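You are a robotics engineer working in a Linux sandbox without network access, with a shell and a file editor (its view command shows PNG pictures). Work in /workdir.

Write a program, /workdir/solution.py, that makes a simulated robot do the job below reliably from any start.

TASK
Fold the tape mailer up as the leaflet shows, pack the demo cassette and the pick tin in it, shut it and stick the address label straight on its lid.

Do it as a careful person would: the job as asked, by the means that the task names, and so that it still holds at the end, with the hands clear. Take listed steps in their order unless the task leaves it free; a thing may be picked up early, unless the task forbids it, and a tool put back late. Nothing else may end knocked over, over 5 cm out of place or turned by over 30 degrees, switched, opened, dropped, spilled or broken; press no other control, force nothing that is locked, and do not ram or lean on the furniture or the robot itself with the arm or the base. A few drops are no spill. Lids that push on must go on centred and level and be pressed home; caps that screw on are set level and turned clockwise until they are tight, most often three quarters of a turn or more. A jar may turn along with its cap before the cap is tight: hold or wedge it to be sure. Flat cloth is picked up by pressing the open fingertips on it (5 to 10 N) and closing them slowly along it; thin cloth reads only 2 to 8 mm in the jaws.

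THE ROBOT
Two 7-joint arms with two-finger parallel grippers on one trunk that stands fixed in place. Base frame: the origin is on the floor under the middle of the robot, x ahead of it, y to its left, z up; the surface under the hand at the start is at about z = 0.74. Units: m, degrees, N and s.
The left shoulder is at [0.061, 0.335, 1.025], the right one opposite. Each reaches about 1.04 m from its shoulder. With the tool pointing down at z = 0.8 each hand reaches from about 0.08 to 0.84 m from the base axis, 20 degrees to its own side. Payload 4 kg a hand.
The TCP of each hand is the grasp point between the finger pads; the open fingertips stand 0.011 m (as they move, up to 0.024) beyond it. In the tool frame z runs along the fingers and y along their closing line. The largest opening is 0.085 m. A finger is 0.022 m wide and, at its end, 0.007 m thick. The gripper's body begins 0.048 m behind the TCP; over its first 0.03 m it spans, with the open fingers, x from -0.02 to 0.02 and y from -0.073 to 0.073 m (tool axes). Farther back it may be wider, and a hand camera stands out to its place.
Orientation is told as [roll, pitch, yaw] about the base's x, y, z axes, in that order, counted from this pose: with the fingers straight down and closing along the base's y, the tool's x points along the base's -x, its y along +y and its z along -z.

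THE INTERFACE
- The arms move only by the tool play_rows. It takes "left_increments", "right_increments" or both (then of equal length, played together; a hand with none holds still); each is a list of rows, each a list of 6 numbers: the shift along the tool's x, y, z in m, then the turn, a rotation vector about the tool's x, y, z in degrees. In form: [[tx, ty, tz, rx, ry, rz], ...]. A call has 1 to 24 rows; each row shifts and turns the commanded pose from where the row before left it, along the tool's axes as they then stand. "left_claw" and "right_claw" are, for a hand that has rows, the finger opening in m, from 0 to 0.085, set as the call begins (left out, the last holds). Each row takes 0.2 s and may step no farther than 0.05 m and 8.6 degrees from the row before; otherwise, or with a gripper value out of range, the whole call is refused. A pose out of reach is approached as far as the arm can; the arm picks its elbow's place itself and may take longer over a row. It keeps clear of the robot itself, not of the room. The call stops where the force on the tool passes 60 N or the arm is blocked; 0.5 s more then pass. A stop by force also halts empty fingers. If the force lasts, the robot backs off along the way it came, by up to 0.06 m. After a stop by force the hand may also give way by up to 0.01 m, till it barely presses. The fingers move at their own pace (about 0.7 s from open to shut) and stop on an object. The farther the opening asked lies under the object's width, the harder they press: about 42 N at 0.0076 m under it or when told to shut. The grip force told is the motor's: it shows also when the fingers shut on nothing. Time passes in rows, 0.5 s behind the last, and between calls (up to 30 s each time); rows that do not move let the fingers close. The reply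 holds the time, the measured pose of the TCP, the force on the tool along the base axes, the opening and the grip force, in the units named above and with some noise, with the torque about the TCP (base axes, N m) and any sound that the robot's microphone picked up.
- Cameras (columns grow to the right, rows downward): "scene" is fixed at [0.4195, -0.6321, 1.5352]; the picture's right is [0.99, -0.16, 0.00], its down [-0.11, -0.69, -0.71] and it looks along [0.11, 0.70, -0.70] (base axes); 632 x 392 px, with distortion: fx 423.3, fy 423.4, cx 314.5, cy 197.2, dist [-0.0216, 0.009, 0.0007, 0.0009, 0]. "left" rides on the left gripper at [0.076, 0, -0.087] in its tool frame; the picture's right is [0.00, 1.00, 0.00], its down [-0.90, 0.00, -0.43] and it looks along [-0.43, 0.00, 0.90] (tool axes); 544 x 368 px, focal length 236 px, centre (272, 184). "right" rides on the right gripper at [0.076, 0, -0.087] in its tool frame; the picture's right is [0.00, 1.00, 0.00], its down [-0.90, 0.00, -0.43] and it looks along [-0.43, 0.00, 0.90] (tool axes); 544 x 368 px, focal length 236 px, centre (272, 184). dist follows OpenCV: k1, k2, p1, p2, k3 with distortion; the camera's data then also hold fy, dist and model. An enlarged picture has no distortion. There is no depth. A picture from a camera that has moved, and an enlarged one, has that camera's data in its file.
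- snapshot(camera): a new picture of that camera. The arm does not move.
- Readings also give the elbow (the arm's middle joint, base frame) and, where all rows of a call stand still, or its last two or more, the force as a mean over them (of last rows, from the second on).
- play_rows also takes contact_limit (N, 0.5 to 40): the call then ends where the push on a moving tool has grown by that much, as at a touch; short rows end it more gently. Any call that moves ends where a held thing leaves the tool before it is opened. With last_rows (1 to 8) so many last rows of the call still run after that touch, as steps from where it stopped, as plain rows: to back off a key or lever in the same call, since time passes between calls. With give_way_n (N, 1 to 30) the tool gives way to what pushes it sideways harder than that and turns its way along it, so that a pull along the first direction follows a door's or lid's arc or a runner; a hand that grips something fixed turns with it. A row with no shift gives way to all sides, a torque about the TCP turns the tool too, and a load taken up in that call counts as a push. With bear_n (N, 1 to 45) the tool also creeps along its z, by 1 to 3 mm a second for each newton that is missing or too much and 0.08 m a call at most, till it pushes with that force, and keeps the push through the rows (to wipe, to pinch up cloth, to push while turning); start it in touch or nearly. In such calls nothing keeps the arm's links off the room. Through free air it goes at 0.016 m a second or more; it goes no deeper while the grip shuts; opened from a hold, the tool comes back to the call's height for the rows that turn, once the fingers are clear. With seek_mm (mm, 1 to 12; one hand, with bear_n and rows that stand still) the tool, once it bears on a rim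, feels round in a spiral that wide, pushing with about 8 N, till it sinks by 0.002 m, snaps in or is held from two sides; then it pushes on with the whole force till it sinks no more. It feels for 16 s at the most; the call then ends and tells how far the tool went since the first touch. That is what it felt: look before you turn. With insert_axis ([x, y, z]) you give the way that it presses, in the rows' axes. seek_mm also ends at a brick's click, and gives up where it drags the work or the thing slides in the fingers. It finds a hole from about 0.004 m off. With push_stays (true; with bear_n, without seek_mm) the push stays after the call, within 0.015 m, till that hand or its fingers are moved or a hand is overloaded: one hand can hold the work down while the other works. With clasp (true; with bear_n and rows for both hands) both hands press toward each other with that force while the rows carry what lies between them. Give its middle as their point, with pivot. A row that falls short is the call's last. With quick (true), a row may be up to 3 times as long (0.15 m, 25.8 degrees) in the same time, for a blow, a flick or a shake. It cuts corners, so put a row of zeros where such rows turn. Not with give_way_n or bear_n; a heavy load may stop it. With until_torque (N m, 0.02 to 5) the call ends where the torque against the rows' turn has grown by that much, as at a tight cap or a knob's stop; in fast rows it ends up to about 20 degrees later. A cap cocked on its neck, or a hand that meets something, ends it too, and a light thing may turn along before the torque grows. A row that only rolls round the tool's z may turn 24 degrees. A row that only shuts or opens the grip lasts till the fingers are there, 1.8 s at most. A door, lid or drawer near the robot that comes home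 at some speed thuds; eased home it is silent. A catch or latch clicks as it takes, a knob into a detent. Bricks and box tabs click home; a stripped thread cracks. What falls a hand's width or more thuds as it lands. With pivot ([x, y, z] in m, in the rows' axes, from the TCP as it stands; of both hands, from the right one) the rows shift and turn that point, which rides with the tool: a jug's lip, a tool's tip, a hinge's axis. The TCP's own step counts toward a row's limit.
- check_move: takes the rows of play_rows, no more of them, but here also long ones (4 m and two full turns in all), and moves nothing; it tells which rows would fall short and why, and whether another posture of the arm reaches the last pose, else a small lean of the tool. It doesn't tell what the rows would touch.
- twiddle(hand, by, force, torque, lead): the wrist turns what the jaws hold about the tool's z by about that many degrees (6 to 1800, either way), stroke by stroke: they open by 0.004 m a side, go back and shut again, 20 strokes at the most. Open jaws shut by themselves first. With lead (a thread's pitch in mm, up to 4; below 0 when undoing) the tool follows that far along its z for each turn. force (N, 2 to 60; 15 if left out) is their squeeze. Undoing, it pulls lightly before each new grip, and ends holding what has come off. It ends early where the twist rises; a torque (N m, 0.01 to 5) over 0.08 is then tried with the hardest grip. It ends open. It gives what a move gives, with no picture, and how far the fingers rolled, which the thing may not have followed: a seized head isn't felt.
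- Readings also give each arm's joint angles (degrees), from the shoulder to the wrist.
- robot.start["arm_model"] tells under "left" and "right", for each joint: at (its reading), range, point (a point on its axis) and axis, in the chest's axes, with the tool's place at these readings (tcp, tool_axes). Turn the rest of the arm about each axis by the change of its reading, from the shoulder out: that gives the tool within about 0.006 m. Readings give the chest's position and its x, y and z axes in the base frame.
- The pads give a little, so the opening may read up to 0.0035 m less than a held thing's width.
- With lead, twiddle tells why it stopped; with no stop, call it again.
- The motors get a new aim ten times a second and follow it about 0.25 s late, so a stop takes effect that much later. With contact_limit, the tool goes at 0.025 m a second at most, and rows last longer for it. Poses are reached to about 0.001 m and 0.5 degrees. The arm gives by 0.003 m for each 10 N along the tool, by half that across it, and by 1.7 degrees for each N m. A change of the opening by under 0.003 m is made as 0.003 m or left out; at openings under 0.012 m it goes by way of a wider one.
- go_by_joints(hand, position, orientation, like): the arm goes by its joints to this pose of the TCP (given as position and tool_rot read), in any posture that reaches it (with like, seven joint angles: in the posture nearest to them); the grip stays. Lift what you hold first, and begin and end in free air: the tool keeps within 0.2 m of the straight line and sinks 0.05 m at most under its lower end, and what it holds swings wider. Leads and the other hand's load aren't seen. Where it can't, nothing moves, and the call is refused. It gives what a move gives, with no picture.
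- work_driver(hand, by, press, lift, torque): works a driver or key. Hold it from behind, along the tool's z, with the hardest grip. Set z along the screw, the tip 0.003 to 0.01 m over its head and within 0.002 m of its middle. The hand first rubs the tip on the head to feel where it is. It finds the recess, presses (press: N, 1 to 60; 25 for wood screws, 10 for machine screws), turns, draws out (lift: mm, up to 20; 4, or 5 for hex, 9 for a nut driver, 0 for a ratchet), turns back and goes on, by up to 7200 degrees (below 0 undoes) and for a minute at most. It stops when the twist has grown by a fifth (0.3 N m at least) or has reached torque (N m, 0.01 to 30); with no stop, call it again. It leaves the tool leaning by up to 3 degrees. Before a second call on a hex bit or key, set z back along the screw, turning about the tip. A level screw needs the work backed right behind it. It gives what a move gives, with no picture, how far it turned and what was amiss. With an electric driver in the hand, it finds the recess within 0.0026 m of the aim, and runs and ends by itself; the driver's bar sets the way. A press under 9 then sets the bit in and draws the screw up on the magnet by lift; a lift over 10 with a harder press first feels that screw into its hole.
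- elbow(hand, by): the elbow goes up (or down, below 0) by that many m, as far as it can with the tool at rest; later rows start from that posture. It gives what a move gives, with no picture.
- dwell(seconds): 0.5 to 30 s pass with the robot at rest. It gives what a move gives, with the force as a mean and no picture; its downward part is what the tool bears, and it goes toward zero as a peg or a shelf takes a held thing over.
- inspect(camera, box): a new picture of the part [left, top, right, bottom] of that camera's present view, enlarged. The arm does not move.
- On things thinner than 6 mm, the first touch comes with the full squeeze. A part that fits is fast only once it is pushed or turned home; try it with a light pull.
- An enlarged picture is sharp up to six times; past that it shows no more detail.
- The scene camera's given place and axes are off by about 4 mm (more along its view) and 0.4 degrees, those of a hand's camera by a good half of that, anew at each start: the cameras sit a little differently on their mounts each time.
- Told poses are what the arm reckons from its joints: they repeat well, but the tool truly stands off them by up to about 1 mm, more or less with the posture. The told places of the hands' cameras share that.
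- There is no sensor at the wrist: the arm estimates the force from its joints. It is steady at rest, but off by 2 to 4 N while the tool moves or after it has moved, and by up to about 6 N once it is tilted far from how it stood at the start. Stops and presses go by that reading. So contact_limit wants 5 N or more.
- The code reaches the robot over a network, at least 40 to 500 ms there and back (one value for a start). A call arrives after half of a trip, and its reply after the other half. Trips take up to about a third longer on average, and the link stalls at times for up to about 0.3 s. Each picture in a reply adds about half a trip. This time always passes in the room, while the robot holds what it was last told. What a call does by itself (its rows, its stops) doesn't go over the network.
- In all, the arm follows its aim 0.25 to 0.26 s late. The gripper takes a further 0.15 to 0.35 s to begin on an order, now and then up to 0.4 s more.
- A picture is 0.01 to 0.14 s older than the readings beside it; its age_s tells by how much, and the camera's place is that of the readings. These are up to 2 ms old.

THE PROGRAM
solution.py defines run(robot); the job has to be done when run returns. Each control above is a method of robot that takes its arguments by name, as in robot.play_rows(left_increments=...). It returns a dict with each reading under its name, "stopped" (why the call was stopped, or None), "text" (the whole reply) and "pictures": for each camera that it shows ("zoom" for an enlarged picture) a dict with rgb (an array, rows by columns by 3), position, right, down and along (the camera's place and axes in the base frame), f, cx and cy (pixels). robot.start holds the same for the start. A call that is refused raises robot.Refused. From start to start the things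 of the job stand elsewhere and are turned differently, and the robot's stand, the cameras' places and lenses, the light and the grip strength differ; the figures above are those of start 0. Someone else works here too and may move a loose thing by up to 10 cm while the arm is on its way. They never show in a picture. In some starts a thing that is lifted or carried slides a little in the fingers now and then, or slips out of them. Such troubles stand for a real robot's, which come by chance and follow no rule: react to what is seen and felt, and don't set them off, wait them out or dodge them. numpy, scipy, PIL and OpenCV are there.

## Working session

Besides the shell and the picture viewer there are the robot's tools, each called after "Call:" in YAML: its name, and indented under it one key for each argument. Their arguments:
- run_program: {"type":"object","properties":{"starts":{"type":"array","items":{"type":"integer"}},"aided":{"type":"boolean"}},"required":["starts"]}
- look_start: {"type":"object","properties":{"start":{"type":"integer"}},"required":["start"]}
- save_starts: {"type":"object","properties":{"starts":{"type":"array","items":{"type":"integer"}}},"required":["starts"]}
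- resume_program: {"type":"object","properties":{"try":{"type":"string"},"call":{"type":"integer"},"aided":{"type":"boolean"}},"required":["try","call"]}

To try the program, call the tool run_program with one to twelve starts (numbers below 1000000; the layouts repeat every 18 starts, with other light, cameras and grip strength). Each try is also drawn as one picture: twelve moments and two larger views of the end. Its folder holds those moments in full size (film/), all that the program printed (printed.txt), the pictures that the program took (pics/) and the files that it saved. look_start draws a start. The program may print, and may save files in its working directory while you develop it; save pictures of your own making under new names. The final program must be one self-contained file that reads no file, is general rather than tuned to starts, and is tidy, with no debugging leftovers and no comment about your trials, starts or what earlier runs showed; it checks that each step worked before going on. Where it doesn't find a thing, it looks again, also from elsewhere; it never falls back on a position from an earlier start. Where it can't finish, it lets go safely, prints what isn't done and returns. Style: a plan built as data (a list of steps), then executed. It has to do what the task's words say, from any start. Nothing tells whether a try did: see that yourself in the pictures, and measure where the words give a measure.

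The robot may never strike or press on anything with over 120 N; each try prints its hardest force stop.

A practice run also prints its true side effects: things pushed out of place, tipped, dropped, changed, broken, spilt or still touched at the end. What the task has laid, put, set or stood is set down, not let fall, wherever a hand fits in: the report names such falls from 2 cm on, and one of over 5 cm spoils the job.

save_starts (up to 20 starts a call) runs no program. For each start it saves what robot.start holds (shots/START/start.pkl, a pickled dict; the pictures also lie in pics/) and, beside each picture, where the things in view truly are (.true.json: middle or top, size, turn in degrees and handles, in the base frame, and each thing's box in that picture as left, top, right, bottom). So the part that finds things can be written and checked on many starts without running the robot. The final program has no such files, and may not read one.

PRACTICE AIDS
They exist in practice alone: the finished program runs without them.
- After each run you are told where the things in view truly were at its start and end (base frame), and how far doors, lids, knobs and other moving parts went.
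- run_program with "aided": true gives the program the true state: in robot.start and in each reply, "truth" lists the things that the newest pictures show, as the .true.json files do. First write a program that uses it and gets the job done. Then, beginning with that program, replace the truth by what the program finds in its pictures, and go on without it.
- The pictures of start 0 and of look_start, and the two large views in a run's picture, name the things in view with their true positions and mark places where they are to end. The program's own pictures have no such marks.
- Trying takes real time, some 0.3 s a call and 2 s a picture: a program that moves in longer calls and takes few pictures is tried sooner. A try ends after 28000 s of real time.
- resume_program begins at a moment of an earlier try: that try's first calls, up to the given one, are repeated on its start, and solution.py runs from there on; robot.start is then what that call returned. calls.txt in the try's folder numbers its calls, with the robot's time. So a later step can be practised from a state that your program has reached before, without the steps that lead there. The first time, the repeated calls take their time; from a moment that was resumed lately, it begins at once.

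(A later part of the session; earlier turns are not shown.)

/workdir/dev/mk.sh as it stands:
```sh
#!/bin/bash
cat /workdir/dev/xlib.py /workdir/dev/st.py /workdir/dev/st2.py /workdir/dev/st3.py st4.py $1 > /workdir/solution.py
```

```bash
cd /workdir/src; cat p2_vision.py p3_arms.py
```

```text
# --------------------------------------------------------------------------------------- vision

def sample(image, pixels):
    """The image's values at pixels (column, row); 0 outside it."""
    flat = pixels.reshape(-1, 2)
    values = ndimage.map_coordinates(image, [flat[:, 1], flat[:, 0]], order=1, mode='constant', output=np.float32)
    return values.reshape(pixels.shape[:-1])


def table_tint(views):
    """The table's colour (logs of red and green over blue): the bluest large part of its middle."""
    xs, ys = np.arange(450, 720, 5), np.arange(-300, 300, 5)
    colours = np.stack([from_above(views, [view.colours[k] * view.seen for view in views], xs, ys, TABLE_HEIGHT)
                        for k in range(3)], axis=-1).reshape(-1, 3)
    logs = np.log(colours[colours.min(axis=1) > 70])
    tints = logs[:, :2] - logs[:, 2:]
    low, high = np.percentile(tints[:, 0], [10, 35])
    return np.median(tints[(tints[:, 0] >= low) & (tints[:, 0] <= high)], axis=0)


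class View:
    """One picture of a hand's camera. mount is that camera's shift and turn on its seat."""

    def __init__(self, hand, picture, mount, hidden_by):
        self.hand, self.mount = hand, mount
        self.centre = np.array(picture['position']) * 1000
        self.axes = np.array([picture['right'], picture['down'], picture['along']])
        self.focal, self.middle = picture['f'], np.array([picture['cx'], picture['cy']]) - 0.5
        self.size = picture['rgb'].shape[:2]
        self.colours = np.moveaxis(cv2.GaussianBlur(picture['rgb'].astype(np.float32), (0, 0), 0.6) + 2, 2, 0)
        robot = ndimage.binary_dilation(self.silhouette(hidden_by), iterations=4)
        self.seen = (~robot & (self.colours.max(axis=0) > 32)).astype(np.float32)

    def balance(self, tint):
        """Tell the colours against the table's."""
        red, green, blue = self.colours / np.exp([*tint, 0]).astype(np.float32)[:, None, None]
        self.warm = np.log(red / blue) / 0.6           # 0 on the table, 1 on card and wood
        self.orange = np.log(red / green) / 0.27       # 1 on card and wood, 2 on the tin
        greyish = (np.abs(self.warm) < 0.2) & (self.seen > 0)
        usual = min(np.percentile(blue[greyish], 60), 205) if greyish.any() else 160
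        self.pale = blue / usual                       # 1 on the table, over 1.2 on white paper
        self.excess = (red - blue) / usual             # 0 on the table, whatever its shade
        self.card = np.clip((self.warm - 0.55) / 0.2, -1, 1) * self.seen
        return self

    def in_camera(self, points, mount=None):
        mount = self.mount if mount is None else mount
        local = (points - self.centre) @ self.axes.T - mount[:3]
        return local + np.cross(local, np.radians(mount[3:]))

    def project(self, points, mount=None):
        local = self.in_camera(points, mount)
        return self.middle + self.focal * local[..., :2] / np.maximum(local[..., 2:], 5)

    def silhouette(self, pieces, scale=1):
        mask = np.zeros([int(n * scale) for n in self.size], np.uint8)
        for piece in pieces:
            piece = piece[self.in_camera(piece)[:, 2] > 15]
            if len(piece) > 2:
                pixels = ((self.project(piece) + 0.5) * scale - 0.5) * 8
                cv2.fillConvexPoly(mask, cv2.convexHull(np.round(pixels).astype(np.int32)), 1, shift=3)
        return mask


def looks_like_card(view):
    return view.card


def looks_like_table(view):
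    grey = (np.abs(view.warm) < 0.2) & (np.abs(view.orange) < 0.45) & (view.pale > 0.6) & (view.pale < 1.28)
    return ndimage.binary_opening(grey & (view.seen > 0), iterations=2).astype(np.float32)


def looks_orange(view):
    """More orange than card or wood; where red is washed out, than the wood in the same light."""
    washed = (view.colours[0] > 240) & (view.warm > 0.4)
    wood = np.percentile(view.orange[washed], 25) if washed.any() else 1
    least = np.interp(view.colours[0], [215, 245], [1.3, np.clip(wood + 0.35, 0.6, 1.3)])
    return (np.clip((view.orange - least) / 0.2, -1, 1) * view.seen).astype(np.float32)


def looks_pale(view):
    return np.clip((view.pale - 1.12) / 0.08, -1, 1) * view.seen


def from_above(views, images, xs, ys, z):
    """Each view's image laid on the level grid xs by ys at height z."""
    grid = np.stack(np.meshgrid(xs, ys, [z], indexing='ij'), axis=-1)[:, :, 0]
    return np.array([sample(image, view.project(grid)) for view, image in zip(views, images)])


def mean_from_above(views, looks, xs, ys, z):
    """How each cell of a level grid looks, over the views that see it, and how many do."""
    seen = from_above(views, [view.seen for view in views], xs, ys, z).sum(axis=0)
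    return from_above(views, [looks(view) for view in views], xs, ys, z).sum(axis=0) / np.maximum(seen, 1), seen


def find_flat(views, looks, outlines, heights, area, cell, yaws):
    """The best place for a flat shape that looks so while its surroundings do not: (frame, contrast)."""
    radius = int(max(np.linalg.norm(outline, axis=1).max() for outline in outlines) / cell) + 5
    xs, ys = (np.arange(low - radius * cell, high + (radius + 1) * cell, cell) for low, high in area)
    templates = []
    for yaw in yaws:
        inside = np.zeros((2 * radius + 1,) * 2, np.uint8)
        for outline in outlines:
            corners = outline @ Frame(0, 0, 0, yaw).axes[:2, :2].T / cell + radius
            cv2.fillConvexPoly(inside, np.round(corners[:, ::-1] * 8).astype(np.int32), 1, shift=3)
        ring = ndimage.binary_dilation(inside, iterations=4) & (inside == 0)
        templates.append((inside / inside.sum() - ring / ring.sum()).astype(np.float32) / 2)
    best = (None, -np.inf)
    for z in heights:
        evidence = mean_from_above(views, looks, xs, ys, z)[0]
        for yaw, template in zip(yaws, templates):
            _, contrast, _, (j, i) = cv2.minMaxLoc(cv2.matchTemplate(evidence, template, cv2.TM_CCORR))
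            if contrast > best[1]:
                best = (Frame(xs[i + radius], ys[j + radius], z, yaw), contrast)
    return best


def fit_top(views, looks, size, frame, slack=3.0):
    """Settle a rectangle of this size on the edges of what looks so: (frame, contrast)."""
    images = [cv2.GaussianBlur(looks(view), (0, 0), 0.8) for view in views]
    points, ways = along_outline(rectangle(*size), 2.5)
    out = ways[:, ::-1] * (1, -1)
    bands = np.pad([points + out * d for d in (-3.5, -1.5, 1.5, 3.5)], ((0, 0), (0, 0), (0, 1)))

    def contrast(values):
        world = Frame(*values).points(bands)
        steps = [sample(image, view.project(world)) for view, image in zip(views, images)]
        seen = sum(sample(view.seen, view.project(world)).mean() for view in views)
        return sum(step[:2].mean() - step[2:].mean() for step in steps) / (2 * max(seen, 0.7))

    start = np.array([*frame.origin, frame.yaw])
    found = optimize.minimize(lambda v: 0.01 * ((v[2] - start[2]) / slack) ** 2 - contrast(v), start, method='Nelder-Mead',
                              options={'initial_simplex': start + np.vstack([np.zeros(4), 3 * np.eye(4)]), 'xatol': 0.1})
    return Frame(*found.x), contrast(found.x)


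Thing = namedtuple('Thing', 'name looks size height')
TIN = Thing('pick tin', looks_orange, (58, 40), 18)
CASSETTE = Thing('cassette', looks_pale, (97, 17), 70)       # it is known by the white part of its spine
LABEL = Thing('address label', looks_pale, (80, 56), 76)     # on its feeder
BOARD = 11


def find_thing(views, thing, table, near, span):
    """The frame of a thing's top, on the table or on the wooden board: (frame, contrast)."""
    area = [(middle - span, middle + span) for middle in near[:2]]
    heights = table + thing.height + np.array([0] if thing is LABEL else [0, BOARD])
    top = find_flat(views, thing.looks, [rectangle(*thing.size)], heights, area, 3, range(0, 180, 6))[0]
    if thing is not LABEL:
        ring = np.pad(along_outline(rectangle(*np.add(thing.size, 22)), 4)[0], ((0, 0), (0, 1)), constant_values=-thing.height)
        wooden = sum(sample(view.seen * (view.warm > 0.5), view.project(top.points(ring))).sum() for view in views)
        bare = sum(sample(looks_like_table(view), view.project(top.points(ring))).sum() for view in views)
        top.origin[2] = heights[int(wooden > bare)]
    return fit_top(views, thing.looks, thing.size, top, 3 if thing is LABEL else 0.3)


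def unpack(values):
    return Frame(*values[:4]), dict(zip(HINGES, values[4:]))


def pack(frame, folds):
    return np.array([*frame.origin, frame.yaw, *(folds[name] for name in HINGES)], float)


def cover_card(views, values, options):
    """Try each option (a place in values, changes to it) and keep what covers most card and least else."""
    images = [cv2.resize(view.card, None, fx=0.5, fy=0.5, interpolation=cv2.INTER_AREA) for view in views]

    def cover(trial):
        pieces = mailer_pieces(*unpack(trial))
        return sum(image[view.silhouette(pieces, 0.5) > 0].sum() for view, image in zip(views, images))

    for place, changes in options:
        trials = values + np.outer([0, *changes], np.arange(len(values)) == place)
        values = max(trials, key=lambda trial: cover(trial) - 0.3 * abs(trial - values)[place] - 20 * (trial != values)[place])
    return values


def match_edges(view, values, window):
    """Pair the model's outline with the card's edges: (rim points, their faces, normals, edge pixels, tried)."""
    frame, folds = unpack(values)
    points, ways, normals = mailer_rims(frame, folds)
    pixels = view.project(points)
    across = (view.project(points + ways) - pixels)[:, ::-1] * (1, -1)
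    across /= np.linalg.norm(across, axis=1, keepdims=True) + 1e-9
    mask = view.silhouette(mailer_pieces(frame, folds), 4)

    def covered(at):
        return sample(mask, (at + 0.5) * 4 - 0.5) > 0.5

    across *= np.where(covered(pixels + 3.5 * across), -1, 1)[:, None]
    faces = np.sign(np.sum((view.project(points + normals) - pixels) * across, axis=1)) * CARD / 2
    pixels = view.project(points + normals * faces[:, None])
    outer = ~covered(pixels + 0.5 * across) & ~covered(pixels + 4 * across) & covered(pixels - 3.5 * across)
    outer &= (sample(view.seen, pixels + 3 * across) > 0.9) & (sample(view.seen, pixels - 3 * across) > 0.9)
    chosen = np.flatnonzero(outer)
    offsets = np.arange(-window - 3, window + 3.1, 0.5)
    lines = pixels[chosen, None] + offsets[:, None] * across[chosen, None]
    warm, excess, seen = (sample(image, lines) for image in (view.warm, view.excess, view.seen))
    inside, outside = warm[:, :-12], warm[:, 12:]
    edge = (inside > 0.7) & (outside < 0.4) & (warm[:, 6:-6] >= 0.5) & (warm[:, 7:-5] < 0.5)
    edge &= (seen[:, :-12] > 0.9) & (seen[:, 12:] > 0.9)
    nearest = np.argmin(np.where(edge, np.abs(offsets[6:-6]), np.inf), axis=1)
    rows = np.flatnonzero(edge.any(axis=1))
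    span = nearest[rows, None] + np.arange(13)
    ramp = excess[rows[:, None], span]
    ramp = np.clip((ramp - ramp[:, -1:]) / np.maximum(ramp[:, :1] - ramp[:, -1:], 0.02), 0, 1)
    found = offsets[span[:, 0]] + 0.5 * (ramp.sum(axis=1) - 0.5)
    chosen, tried = chosen[rows], len(chosen)
    return chosen, faces[chosen], across[chosen], pixels[chosen] + found[:, None] * across[chosen], tried


def fit_mailer(views, values, spread, mounts=None):
    """Fit the model to the card's edges. Each value is held near its start by its spread; with
    mounts, the cameras' seats are fitted too. Gives the values, their doubt, and how many edges agree."""
    n, hands = len(values), list(mounts or ())
    start = np.concatenate([values] + [np.zeros(6) for _ in hands] + [np.zeros(len(views))])
    spread = np.concatenate([spread] + [[2.5] * 3 + [0.3] * 3 for _ in hands] + [np.full(len(views), 0.15)])
    now = start.copy()

    def misfit(trial, matches):
        points, _, normals = mailer_rims(*unpack(trial[:n]))
        parts = []
        for view, swell, (chosen, faces, across, edges, _) in zip(views, trial[-len(views):], matches):
            mount = trial[n + 6 * hands.index(view.hand):][:6] if hands else None
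            pixels = view.project(points[chosen] + normals[chosen] * faces[:, None], mount)
            parts.append(np.sum((pixels - edges) * across, axis=1) + swell)
        return np.concatenate(parts)

    for window in (12, 8, 5, 3, 3):
        matches = [match_edges(view, now[:n], window) for view in views]
        errors = misfit(now, matches)
        slopes = np.column_stack([misfit(now + step, matches) - errors for step in np.eye(len(now)) * 0.05]) / 0.05
        change = np.zeros(len(now))
        for _ in range(6):
            weights = 0.3 / (1 + ((errors + slopes @ change) / (window / 4)) ** 2) ** 2
            normal = slopes.T @ (slopes * weights[:, None]) + np.diag(spread ** -2.0)
            change = -np.linalg.solve(normal, slopes.T @ (weights * errors) + (now - start) / spread ** 2)
        now += change
        for k, hand in enumerate(hands):
            mounts[hand][:] = now[n + 6 * k:][:6]
    agreeing = int(np.sum(np.abs(misfit(now, matches)) < 1.2))
    return now[:n], np.sqrt(np.diag(np.linalg.inv(normal)))[:n], agreeing / max(sum(match[-1] for match in matches), 1)


# ----------------------------------------------------------------------------------------- arms

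def swing(a, b):
    return Rotation.from_matrix(a.axes.T @ b.axes).as_rotvec()


def between(a, b, count):
    shares = np.arange(1, count + 1)[:, None] / count
    turns = Rotation.from_rotvec(shares * swing(a, b)).as_matrix()
    return [Pose(at, a.axes @ part) for at, part in zip(a.at + shares * (b.at - a.at), turns)]


def within_reach(hand, pose):
    """The pose, drawn level toward the shoulder if the arm is too short for it."""
    arm = pose.backed(WRIST).at - SHOULDER[hand]
    outward = np.hypot(*arm[:2])
    excess = outward - np.sqrt(max(REACH[1] ** 2 - arm[2] ** 2, 0))
    return pose.shifted(-arm * (1, 1, 0) / outward * max(excess, 0))


class Hands:
    """Both hands, moved along poses that are given in `frame`."""

    def __init__(self, frame, aim):
        self.frame, self.aim = frame, dict(aim)
        self.gap = dict.fromkeys(SIDE, 0)
        self.pressing, self.gripping, self.clicked = {}, set(), False

    def rows(self, paths, step, degrees):
        """The paths cut into rows; the hands reach their poses together, and a shorter path waits at its end."""
        rows = {hand: [self.aim[hand]] for hand in paths}
        for k in range(max(map(len, paths.values()))):
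            legs = {hand: (rows[hand][-1], path[min(k, len(path) - 1)]) for hand, path in paths.items()}
            needed = max(max(np.linalg.norm(b.at - a.at) / step, np.degrees(np.linalg.norm(swing(a, b))) / degrees)
                         for a, b in legs.values())
            for hand, leg in legs.items():
                rows[hand] += between(*leg, max(1, int(np.ceil(needed - 1e-6))))
        return {hand: poses[1:] for hand, poses in rows.items()}

    def move(self, paths, gaps=None, step=30):
        gaps = gaps or {}
        self.gap.update(gaps)
        self.gripping -= set(gaps)
        for hand in paths:
            self.pressing.pop(hand, None)
        self.follow({hand: [self.frame.pose(pose) for pose in path] for hand, path in paths.items()}, gaps, step)

    def go(self, hand, *path, gap=None, step=30):
        self.move({hand: path}, None if gap is None else {hand: gap}, step)

    def here(self, hand):
        return self.frame.local(self.aim[hand])

    def jaws(self, hand, gap):
        self.go(hand, self.here(hand), gap=gap)

    def pinch(self, hand, thinnest, thickest):
        self.jaws(hand, 0)
        self.gripping.add(hand)
        self.expect_width(hand, thinnest, thickest)

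    def press(self, hand, pose, depth, creep=0.0, step=8):
        """Aim under a surface and stay there. A pressing tip creeps away from the shoulder, so aim short."""
        relaxed, target = self.aim[hand], self.frame.pose(pose)
        inward = unit((SHOULDER[hand] - target.at) * (1, 1, 0))
        pressed = target.shifted((inward * creep - Z) * depth)
        self.follow({hand: [pressed]}, {}, step)
        self.pressing[hand] = (relaxed, pressed)

    def hold(self, hand, pose, depth):
        """Press so that no push is left along the surface."""
        free = self.force(hand)
        self.press(hand, pose, depth, creep=0.4)
        relaxed, pressed = self.pressing[hand]
        pressed = pressed.shifted(np.clip((self.force(hand) - free) * (0.6, 0.6, 0), -7, 7))
        self.follow({hand: [pressed]}, {}, 8)
        self.pressing[hand] = (relaxed, pressed)

    def relax(self, hand):
        if hand in self.pressing:
            self.follow({hand: [self.pressing.pop(hand)[0]]}, {}, 12)

    def let_go(self, hand, back=60):
        """Take the load off, open if the jaws hold something, and back away along the fingers."""
        self.relax(hand)
        if hand in self.gripping:
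            self.jaws(hand, min(85, round(self.width(hand)) + 22))
        self.go(hand, self.here(hand).backed(back), self.here(hand).backed(back, 30), step=40)


class Arms(Hands):
    """The real hands."""

    def __init__(self, robot):
        self.robot, self.reading = robot, robot.start
        super().__init__(BASE, {hand: self.measured(hand) for hand in SIDE})

    def measured(self, hand):
        axes = Rotation.from_euler('xyz', self.reading[f'{hand}_tool_rot'], degrees=True).as_matrix() * (-1, 1, -1)
        return Pose(np.array(self.reading[f'{hand}_position']) * 1000, axes)

    def width(self, hand):
        return self.reading[f'{hand}_finger_gap'] * 1000

    def force(self, hand):
        return np.array(self.reading[f'{hand}_force'])

    def give(self, hand):
        """How far the hand is held off its aim."""
        return (self.measured(hand).at - self.aim[hand].at) @ self.frame.axes

    def is_loaded(self, hand):
        return np.linalg.norm(self.give(hand)) > 2.1

    def expect_width(self, hand, thinnest, thickest):
        if not thinnest <= self.width(hand) <= thickest:
            raise Failed(f'the {hand} jaws read {self.width(hand):.1f} mm')

    def take_stock(self, hands=SIDE):
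        self.aim.update({hand: self.measured(hand) for hand in hands})

    def note(self, reply):
        self.reading = reply
        self.clicked |= 'click' in reply['text']
        return reply

    def wait(self, seconds):
        self.note(self.robot.dwell(seconds=seconds))

    def follow(self, paths, gaps, step):
        rows = self.rows({hand: [within_reach(hand, pose) for pose in path] for hand, path in paths.items()}, step, 8.4)
        for first in range(0, len(next(iter(rows.values()))), 24):
            order = {f'{hand}_claw': gap / 1000 for hand, gap in gaps.items()}
            for hand, poses in rows.items():
                poses = [self.aim[hand]] + poses[first:first + 24]
                order[f'{hand}_increments'] = [[*((b.at - a.at) @ a.axes / 1000).tolist(), *np.degrees(swing(a, b)).tolist()]
                                               for a, b in zip(poses, poses[1:])]
                self.aim[hand] = poses[-1]
            reply = self.note(self.robot.play_rows(**order))
            stopped = reply['stopped'] or ''.join(re.findall('out of reach.*', reply['text'])[:1])
            if stopped:
                played = first + self.recover(stopped)
                rest = {hand: poses[played:] for hand, poses in rows.items() if poses[played:]}
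                return self.follow(rest, gaps, min(1.3 * step, 48)) if rest else None

    def recover(self, stopped):
        """Take up the hold again after a harmless stop, and tell how many rows are behind."""
        self.take_stock()
        short = re.search(r'short by ([\d.]+) m and ([\d.]+) degrees', stopped)
        if 'held thing' not in stopped and not (short and float(short[1]) < 0.02 and float(short[2]) < 8):
            raise Failed(stopped)
        for hand, (_, pressed) in self.pressing.items():
            if np.linalg.norm(self.force(hand)) > 12:
                self.aim[hand] = pressed
            self.follow({hand: [pressed]}, {}, 8)
        return int(re.search(r'row (\d+)', stopped)[1]) - (not short)


class Rehearsal(Hands):
    """Hands that only note where some motions take them, in the mailer's frame."""

    def __init__(self, motions, folds, aim):
        super().__init__(BASE, aim)
        self.moments, self.poses = [], []
        for motion in filter(callable, motions):
            motion(self, folds)
        self.card = underside(mailer_rims(BASE, folds)[0], 12)
        self.swept = underside(np.vstack([hand_cloud(gap) @ pose.axes.T + pose.at for pose, gap in self.poses]))

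    def width(self, hand):
        return self.gap[hand]

    def give(self, hand):
        return np.zeros(3)

    force = give

    def is_loaded(self, hand):
        return True

    def expect_width(self, hand, thinnest, thickest):
        self.gap[hand] = round((thinnest + thickest) / 2)

    def wait(self, seconds):
        pass

    def follow(self, paths, gaps, step):
        rows = self.rows(paths, 35, 20)
        for poses in zip(*rows.values()):
            for hand, pose in zip(rows, poses):
                self.aim[hand] = pose
                self.poses.append((pose, self.gap[hand]))
            self.moments.append({hand: (self.aim[hand], self.gap[hand]) for hand in SIDE})

    def wrists(self, hand):
        """The wrist's places and the camera's directions."""
        poses = [moment[hand][0] for moment in self.moments]
        return np.array([pose.backed(WRIST).at for pose in poses]), np.array([pose.axes[:, 0] for pose in poses])

    def abreast(self, mailer):
        """How far the left wrist stays to the left of the right one."""
        return ((self.wrists('left')[0] - self.wrists('right')[0]) @ mailer.axes[1]).min()

    def apart(self):
        """The least distance between the hands, as far as it is small."""
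        least = 60
        for (left, left_gap), (right, right_gap) in (moment.values() for moment in self.moments):
            cloud = (hand_cloud(right_gap) @ right.axes.T + right.at - left.at) @ left.axes
            least = min(least, hand_tree(left_gap).query(cloud, distance_upper_bound=least)[0].min())
        return least
```

```bash
cd /workdir/src; cat p4_room.py; cat dbg.py x1.py mk.sh
```

```text
# ----------------------------------------------------------------------------------------- room

def dread(margin, scale):
    """A cost that is 1 at no margin and fades as the margin grows."""
    return np.exp(np.minimum(-margin / scale, 0)) + np.maximum(-margin / scale, 0)


def underside(cloud, cell=10):
    """The lowest points of a cloud, which are all that can meet things that stand on the table."""
    cloud = cloud[cloud[:, 2] < Room.ZS[-1]]
    return thinned(cloud[np.argsort(cloud[:, 2])], (cell, cell, np.inf))


class Room:
    """Where the table ends, and how far it is from anywhere to what stands on it."""

    CELL = 6
    XS, YS, ZS = np.arange(0, 1200, CELL), np.arange(-810, 810, CELL), np.arange(0, 330, CELL)

    def __init__(self, views, mailer, boxes):
        """boxes: (frame of the top, size) of the tall things that were made out."""
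        self.table = mailer.origin[2]
        table, seen = mean_from_above(views, looks_like_table, self.XS, self.YS, self.table)
        wooden = mean_from_above(views, looks_like_card, self.XS, self.YS, self.table)[0] > 0
        blank = self.covered([mailer.points(np.pad(panel.outline, ((0, 0), (0, 1)))) for panel in PANELS.values()])
        known = (seen > 0.9) & ~ndimage.binary_dilation(blank, iterations=2)
        ahead = np.abs(self.YS) < 300
        share = (table * known)[:, ahead].sum(axis=1) / np.maximum(known[:, ahead].sum(axis=1), 1)
        rise = np.convolve(share, [1] * 6 + [-1] * 6, 'same')
        self.edge = self.XS[np.argmax(np.where((self.XS > 180) & (self.XS < mailer.origin[0]), rise, -9))] - self.CELL / 2
        taken = ndimage.binary_opening(known & (table < 0.3) & (self.XS > self.edge + 12)[:, None], iterations=1)
        tall = ndimage.binary_fill_holes(np.pad(taken & ~wooden, ((0, 1), (0, 0)), constant_values=True))[:-1]
        heights = np.maximum(2 * self.CELL * ndimage.distance_transform_edt(tall), 24 * taken)
        for top, size in boxes:
            outline = top.points(np.pad(rectangle(*size), ((0, 0), (0, 1))))
            heights = np.maximum(heights, self.covered([outline]) * (top.origin[2] - self.table + 3))
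        self.distance = (ndimage.distance_transform_edt(heights[:, :, None] <= self.ZS) - 0.5).astype(np.float32) * self.CELL

    def covered(self, outlines):
        mask = np.zeros((len(self.XS), len(self.YS)), np.uint8)
        for outline in outlines:
            cells = (outline[:, 1::-1] - (self.YS[0], self.XS[0])) / self.CELL
            cv2.fillConvexPoly(mask, np.round(cells * 8).astype(np.int32), 1, shift=3)
        return mask

    def clearance(self, cloud, yaw, xs, ys):
        """How near a cloud comes to anything, with its frame turned by yaw and set at each of xs by ys."""
        x, y, z = (cloud @ Frame(0, 0, 0, yaw).axes.T).T
        i, j, k = (np.clip(np.round((values - grid[0]) / self.CELL), 0, len(grid) - 1).astype(int) for values, grid in
                   ((np.add.outer(xs, x), self.XS), (np.add.outer(ys, y), self.YS), (z, self.ZS)))
        return self.distance[i[:, None], j[None], k].min(axis=2)

    def reach(self, hand, wrists, cameras, yaw, xs, ys):
        axes = Frame(0, 0, 0, yaw).axes
        origins = np.stack(np.meshgrid(xs, ys, [self.table], indexing='ij'), axis=-1)
        return reach_margin(hand, wrists @ axes.T + origins, cameras @ axes.T).min(axis=2)

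    def costs(self, rehearsal, yaws, xs, ys):
        """How awkward a rehearsed motion is with the mailer at each of yaws by xs by ys."""
        hands = rehearsal.swept
        footing = np.vstack([hands[hands[:, 2] < 5], block((-85, 85), (-50, 50), [0])])
        wrists = {hand: rehearsal.wrists(hand) for hand in SIDE}
        costs = []
        for yaw in yaws:
            around = self.clearance(rehearsal.card, yaw, xs, ys)
            cost = dread(self.clearance(hands, yaw, xs, ys) - 6, 8) + dread(around - 4, 6) + 0.3 * dread(around, 50)
            cost += dread((footing @ level(-yaw)).min() + np.array(xs)[:, None] - self.edge - 6, 7)
            costs.append(cost + sum(dread(self.reach(hand, *wrists[hand], yaw, xs, ys), 14) for hand in SIDE))
        return np.array(costs)

    def route(self, start, goal, card, grip):
        """Frames along which the mailer can slide from start to goal, held at the point grip."""
        ends = np.array([[start.yaw, *start.origin[:2]], [start.yaw + wrap(goal.yaw - start.yaw), *goal.origin[:2]]])
        path = np.linspace(*ends, 25)
        if min(self.clearance(card, yaw, [x], [y]).item() for yaw, x, y in path) < 14:
            path = self.way_round(ends, card, grip)
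        travel = np.cumsum(np.linalg.norm(np.diff(path, axis=0, prepend=path[:1]) * (3, 1, 1), axis=1))
        marks = np.linspace(0, travel[-1], int(travel[-1] / 18) + 2)
        return [Frame(x, y, self.table, yaw) for yaw, x, y in zip(*(np.interp(marks, travel, part) for part in path.T))]

    def way_round(self, ends, card, grip):
        grids = ends[0, 0] + np.arange(-270, 271, 6), np.arange(330, 790, 10), np.arange(-280, 340, 10)
        yaws, xs, ys = grids
        costs = []
        for yaw in yaws[:60]:
            nearest = (card @ Frame(0, 0, 0, yaw).axes[0]).min() + xs[:, None]
            reach = np.max([self.reach(hand, [grip + Z * 333], level(-yaw), yaw, xs, ys) for hand in SIDE], axis=0)
            costs.append(1 + 40 * dread(self.clearance(card, yaw, xs, ys) - 4, 6) + np.maximum(self.edge - nearest, 0) / 60
                         + 20 * (dread(xs[:, None] - self.edge - 30, 12) + dread(nearest - 170, 12) + dread(reach, 10)))
        costs = np.array(costs)[np.arange(len(yaws)) % 60]
        nodes = np.arange(costs.size).reshape(costs.shape)
        links = []
        for step in list(itertools.product((-1, 0, 1), repeat=3))[14:]:
            a, b = (tuple(slice(max(0, -s * d), n - max(0, s * d)) for d, n in zip(step, costs.shape)) for s in (1, -1))
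            links.append([((costs[a] + costs[b]) * np.linalg.norm(np.multiply(step, (15, 10, 10)))), nodes[a], nodes[b]])
        weights, a, b = (np.concatenate([part.ravel() for part in parts]) for parts in zip(*links))

        def node(place):
            return nodes[tuple(np.abs(grid - value).argmin() for grid, value in zip(grids, place))]

        lengths, before = sparse.csgraph.dijkstra(sparse.csr_matrix((weights, (a, b)), (costs.size,) * 2), directed=False,
                                                  indices=node(ends[0]), return_predecessors=True)
        goal = min((ends[1] + (turns, 0, 0) for turns in (-360, 0, 360) if yaws[0] <= ends[1, 0] + turns <= yaws[-1]),
                   key=lambda place: lengths[node(place)])
        chain = [node(goal)]
        while before[chain[-1]] >= 0:
            chain.append(before[chain[-1]])
        path = np.column_stack([grid[index] for grid, index in zip(grids, np.unravel_index(chain[::-1], costs.shape))])
        return np.vstack([ends[0], ndimage.gaussian_filter1d(path, 1.2, axis=0, mode='nearest')[1:-1], goal])



# ---- practice-only logging
import pickle, time, traceback, sys
np.set_printoptions(precision=1,suppress=True,linewidth=200)
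_log=open('log.txt','w'); _T0=time.time(); _S={'calls':0,'truth':{},'fresh':{},'pics':[],'n':0}
_print=print
def log(*a): _log.write(' '.join(str(x) for x in a)+'\n'); _log.flush()
def print(*a): _print(*a); log('PRINT',*a)
def _short(h): return h.replace('left ','L').replace('right ','R').replace(' wall','').replace('wall ','').replace(' ear','E')
def _true_folds():
    out={}
    for n,t in _S['fresh'].items():
        if 'now' in t:
            n=n[12:]; n=n.replace('right ','@').replace('left ','right ').replace('@','left ').replace('lid wing','wing')
            out[{'front wall':'front','back wall':'back','tuck flap':'tuck'}.get(n,n)]=t['now']
    return out
class _Robot:
    def __init__(s,r): s.r=r; s.Refused=r.Refused; s.start=r.start
    def __getattr__(s,name):
        f=getattr(s.r,name)
        def call(**k):
            rep=f(**k); _S['calls']+=1
            if rep.get('pictures'):
                for t in rep.get('truth') or []: _S['truth'][t['name']]=t; _S['fresh'][t['name']]=t
            for l in rep['text'].split('\n'):
                if l.startswith(('stopped','heard')) or 'out of reach' in l: log('   TEXT',_S['calls'],l[:170])
            return rep
        return call
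_View_init=View.__init__
def _vi(s,hand,picture,mount,hidden_by): _View_init(s,hand,picture,mount,hidden_by); s.raw=(hand,picture,mount.copy(),hidden_by)
View.__init__=_vi
_fit=fit_mailer
def fit_mailer(views,values,spread,mounts=None):
    r=_fit(views,values,spread,mounts); _S['fit']=(views,values,spread,r); return r
def _report(job,tag,before,arg):
    views,start,spread,(v,d,q)=_S['fit']; fr,folds=unpack(v); m=_S['fresh'].get('tape mailer'); tf=_true_folds(); _S['n']+=1
    err='' if m is None else 'err %s %.1f'%((fr.origin[:2]-np.array(m['centre'][:2])*1000)@fr.axes[:2,:2],wrap(fr.yaw-m['yaw']))
    log('  %s#%d c%d q%.2f'%(tag,_S['n'],_S['calls'],q),'(%.0f %.0f %.0f)'%(*fr.origin[:2],wrap(fr.yaw)),err,' '.join('%s=%.0f/%s'%(_short(h),folds[h],'%.0f'%tf[h] if h in tf else '?') for h in HINGES if (arg and h in arg) or (h in tf and abs(tf[h]-folds[h])>2.5) or (tag=='look' and h in('front','back') and folds[h]>5)))
    pickle.dump(dict(tag=tag,raw=[w.raw for w in views],tints=job.tints,before=before,hoped=arg,start=start,spread=spread,values=v,truth=dict(_S['fresh']),tf=tf),open('look%03d.pkl'%_S['n'],'wb')); _S['fresh']={}
def _wrap_look(name):
    f=getattr(Job,name)
    def g(job,*a):
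        before=pack(job.mailer,job.folds); _S['fresh']={}
        try: return f(job,*a)
        finally:
            if 'fit' in _S: _report(job,name,before,a[0] if a else None)
    setattr(Job,name,g)
_wrap_look('look'); _wrap_look('glance')
_slide=Job.slide
def _sl(job,goal): log('  slide to',goal.origin,goal.yaw); return _slide(job,goal)
Job.slide=_sl
_play=Job.play
def _pl(job,motions):
    log('  play c%d cost %.2f'%(_S['calls'],job.cost(Rehearsal(motions,job.folds,{h:job.mailer.local(p) for h,p in job.arms.aim.items()})))); return _play(job,motions)
Job.play=_pl
_hold=Hands.hold
def _hd(s,h,pose,depth):
    f0=s.force(h); _hold(s,h,pose,depth)
    if isinstance(s,Arms): log('   hold',h[0],'F',(s.force(h)-f0)@s.frame.axes,'aim off',(s.aim[h].at-s.frame.pose(pose).at)@s.frame.axes)
Hands.hold=_hd
_give=Arms.give
def _gv(s,h): g=_give(s,h); log('   give',h[0],g); return g
Arms.give=_gv
_ew=Arms.expect_width
def _ew2(s,h,a,b): log('   width',h,'%.1f'%s.width(h)); return _ew(s,h,a,b)
Arms.expect_width=_ew2
_find=find_thing
def find_thing(views,thing,table,near,span):
    top,c=_find(views,thing,table,near,span); t=_S['truth'].get({'cassette':'demo cassette'}.get(thing.name,thing.name)); _S['n']+=1
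    log('  find#%d'%_S['n'],thing.name,'%.2f'%c,top.origin,'%.0f'%top.yaw,'' if t is None else 'err %s %.1f'%((top.origin-np.r_[t['centre'][:2],t['foot_top_z'][1]]*1000)@top.axes,wrap(2*(top.yaw-t['yaw']))/2))
    if len(views)<5: pickle.dump(dict(raw=[w.raw for w in views],thing=thing.name,table=table,near=near,span=span,truth=t,tints=_S['job'].tints),open('find%03d.pkl'%_S['n'],'wb'))
    return top,c
_ft=fit_top
def fit_top(views,looks,size,frame,slack=3.0):
    top,c=_ft(views,looks,size,frame,slack)
    if sys._getframe(1).f_code.co_name!='find_thing':
        _S['n']+=1; log('  top#%d'%_S['n'],'%.2f'%c,(top.origin-frame.origin)@frame.axes,'%.1f'%(top.yaw-frame.yaw))
        pickle.dump(dict(raw=[w.raw for w in views],size=size,frame=(*frame.origin,frame.yaw),tints=_S['job'].tints),open('top%03d.pkl'%_S['n'],'wb'))
    return top,c
_shows=shows
def shows(*a): r=_shows(*a); log('  shows %.2f'%r); return r
_carry=carry_out
def carry_out(job,step):
    k=_PLAN.index(step); _S['job']=job
    if k==0 and RESUME is None: _S['fit']=None; del _S['fit']
    if k>UPTO: raise Failed('practice stop')
    if RESUME is not None and not _S.get('resumed'):
        _S['resumed']=1; st=pickle.load(open('/workdir/runs/%s/state%02d.pkl'%RESUME,'rb')); _S['calls']=st['calls']; _S['n']=st['n']
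        for h in SIDE: job.mounts[h][:]=st['mounts'][h]
        job.tints=st['tints']; job.believe(st['values']); job.things={t:Frame(*v) for t,v in zip((TIN,CASSETTE,LABEL),st['things'])}
        job.room=Room.__new__(Room); job.room.__dict__.update(pickle.load(open(_S.setdefault('room',st['room'] if st['room'][0]=='/' else '/workdir/runs/%s/room.pkl'%RESUME[0]),'rb')))
        job.arms.aim={h:Pose(*p) for h,p in st['aim'].items()}
    if job.room is not None:
        import os
        if 'room' not in _S: _S['room']='room.pkl'; pickle.dump({**job.room.__dict__,'distance':job.room.distance.astype(np.float16)},open('room.pkl','wb'))
        pickle.dump(dict(calls=_S['calls'],n=_S['n'],mounts=job.mounts,tints=job.tints,values=pack(job.mailer,job.folds),things=[(*job.things[t].origin,job.things[t].yaw) for t in(TIN,CASSETTE,LABEL)],room=_S['room'],aim={h:tuple(p) for h,p in job.arms.aim.items()}),open('state%02d.pkl'%k,'wb'))
    log('STEP',k,step.name,'call',_S['calls'],'t=%.0f/%.0f'%(job.arms.reading['time_s'],time.time()-_T0))
    _carry(job,step)
    if k==0: _report(job,'survey',None,None); log('  edge',job.room.edge,'table %.1f'%job.room.table)
_run=run; _PLAN=list(PLAN)
def run(robot):
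    global PLAN
    r=_Robot(robot)
    if RESUME is not None:
        PLAN=_PLAN[RESUME[1]:]
        if 'left_position' not in r.start: r.start=robot.dwell(seconds=.5)
    try: _run(r)
    except Exception: log(traceback.format_exc()); raise
    log('END call',_S['calls'],'real %.0f'%(time.time()-_T0))
RESUME=('074_start41',1); UPTO=1; ATTEMPTS=1
def probe(arms,hand,tag,hinges=('front',),cam=None):
    _S['fresh']={}; r=arms.robot.snapshot(camera=cam or hand); r['pictures'][cam or hand]['rgb']; tf=_true_folds(); m=_S['fresh'].get('tape mailer')
    g=(arms.measured(hand).at-arms.aim[hand].at)@arms.frame.axes
    log('   ',tag,'give',g,'F',np.array(arms.reading[hand+'_force'])@arms.frame.axes,'rot %.1f'%np.degrees(np.linalg.norm(swing(arms.aim[hand],arms.measured(hand)))),[round(tf.get(h,np.nan),1) for h in hinges],'' if m is None else (np.array(m['centre'])*1000-arms.frame.origin)@arms.frame.axes)
def tip_up(arms, hand, flap, push):
    if isinstance(arms,Rehearsal): return True
    length = flap.length; P=partial(probe,arms,hand)
    arms.go(hand, flap.pad(length + 8, 9)); P('above')
    arms.go(hand, flap.pad(length + 7, -2), step=6); P('down')
    arms.go(hand, flap.pad(length + 7, -0.5), flap.pad(length - 5, -0.5), step=4); P('push')
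    for angle, less in ((2, 0), (6, 0), (10, 0), (15, 0), (21, 0), (28, 1), (35, 2), (43, 3)):
        arms.go(hand,flap.pad((length - push + less) * cos(angle), (length - push + less) * sin(angle) + min(angle / 10, 2) - 0.5)); P(angle)
    arms.go(hand, flap.pad(length * cos(43) + 6, length * sin(43) + 3), flap.pad(length + 8, length * sin(43))); P('released')
    arms.go(hand, flap.pad(length + 8, 4)); P('low')
    for angle, depth in ((16, 10), (26, 9), (36, 8), (46, 8), (55, 8), (64, 10), (72, 15), (82, 24)):
        arms.go(hand,flap.pad(length * cos(angle) - depth * sin(10), CARD / 2 + length * sin(angle) - depth * cos(10))); P(angle)
    raise Failed('x')
#!/bin/bash
# mk.sh [final | "PYTHON SETTINGS"]
cd /workdir/src
cat p1_base.py p2_vision.py p3_arms.py p4_room.py p5_motions.py p6_job.py > all.py
if [ "$1" = final ]; then cp all.py ../solution.py; else (cat all.py; echo; echo "RESUME=None; UPTO=99; EXTRA=None"; echo "$1"; cat dbg.py) > ../solution.py; fi
python3 -m pyflakes all.py 2>/dev/null
python3 -c "exec(open('/workdir/solution.py').read().replace('open(\'log.txt\'','open(\'/tmp/log.txt\''))"
```

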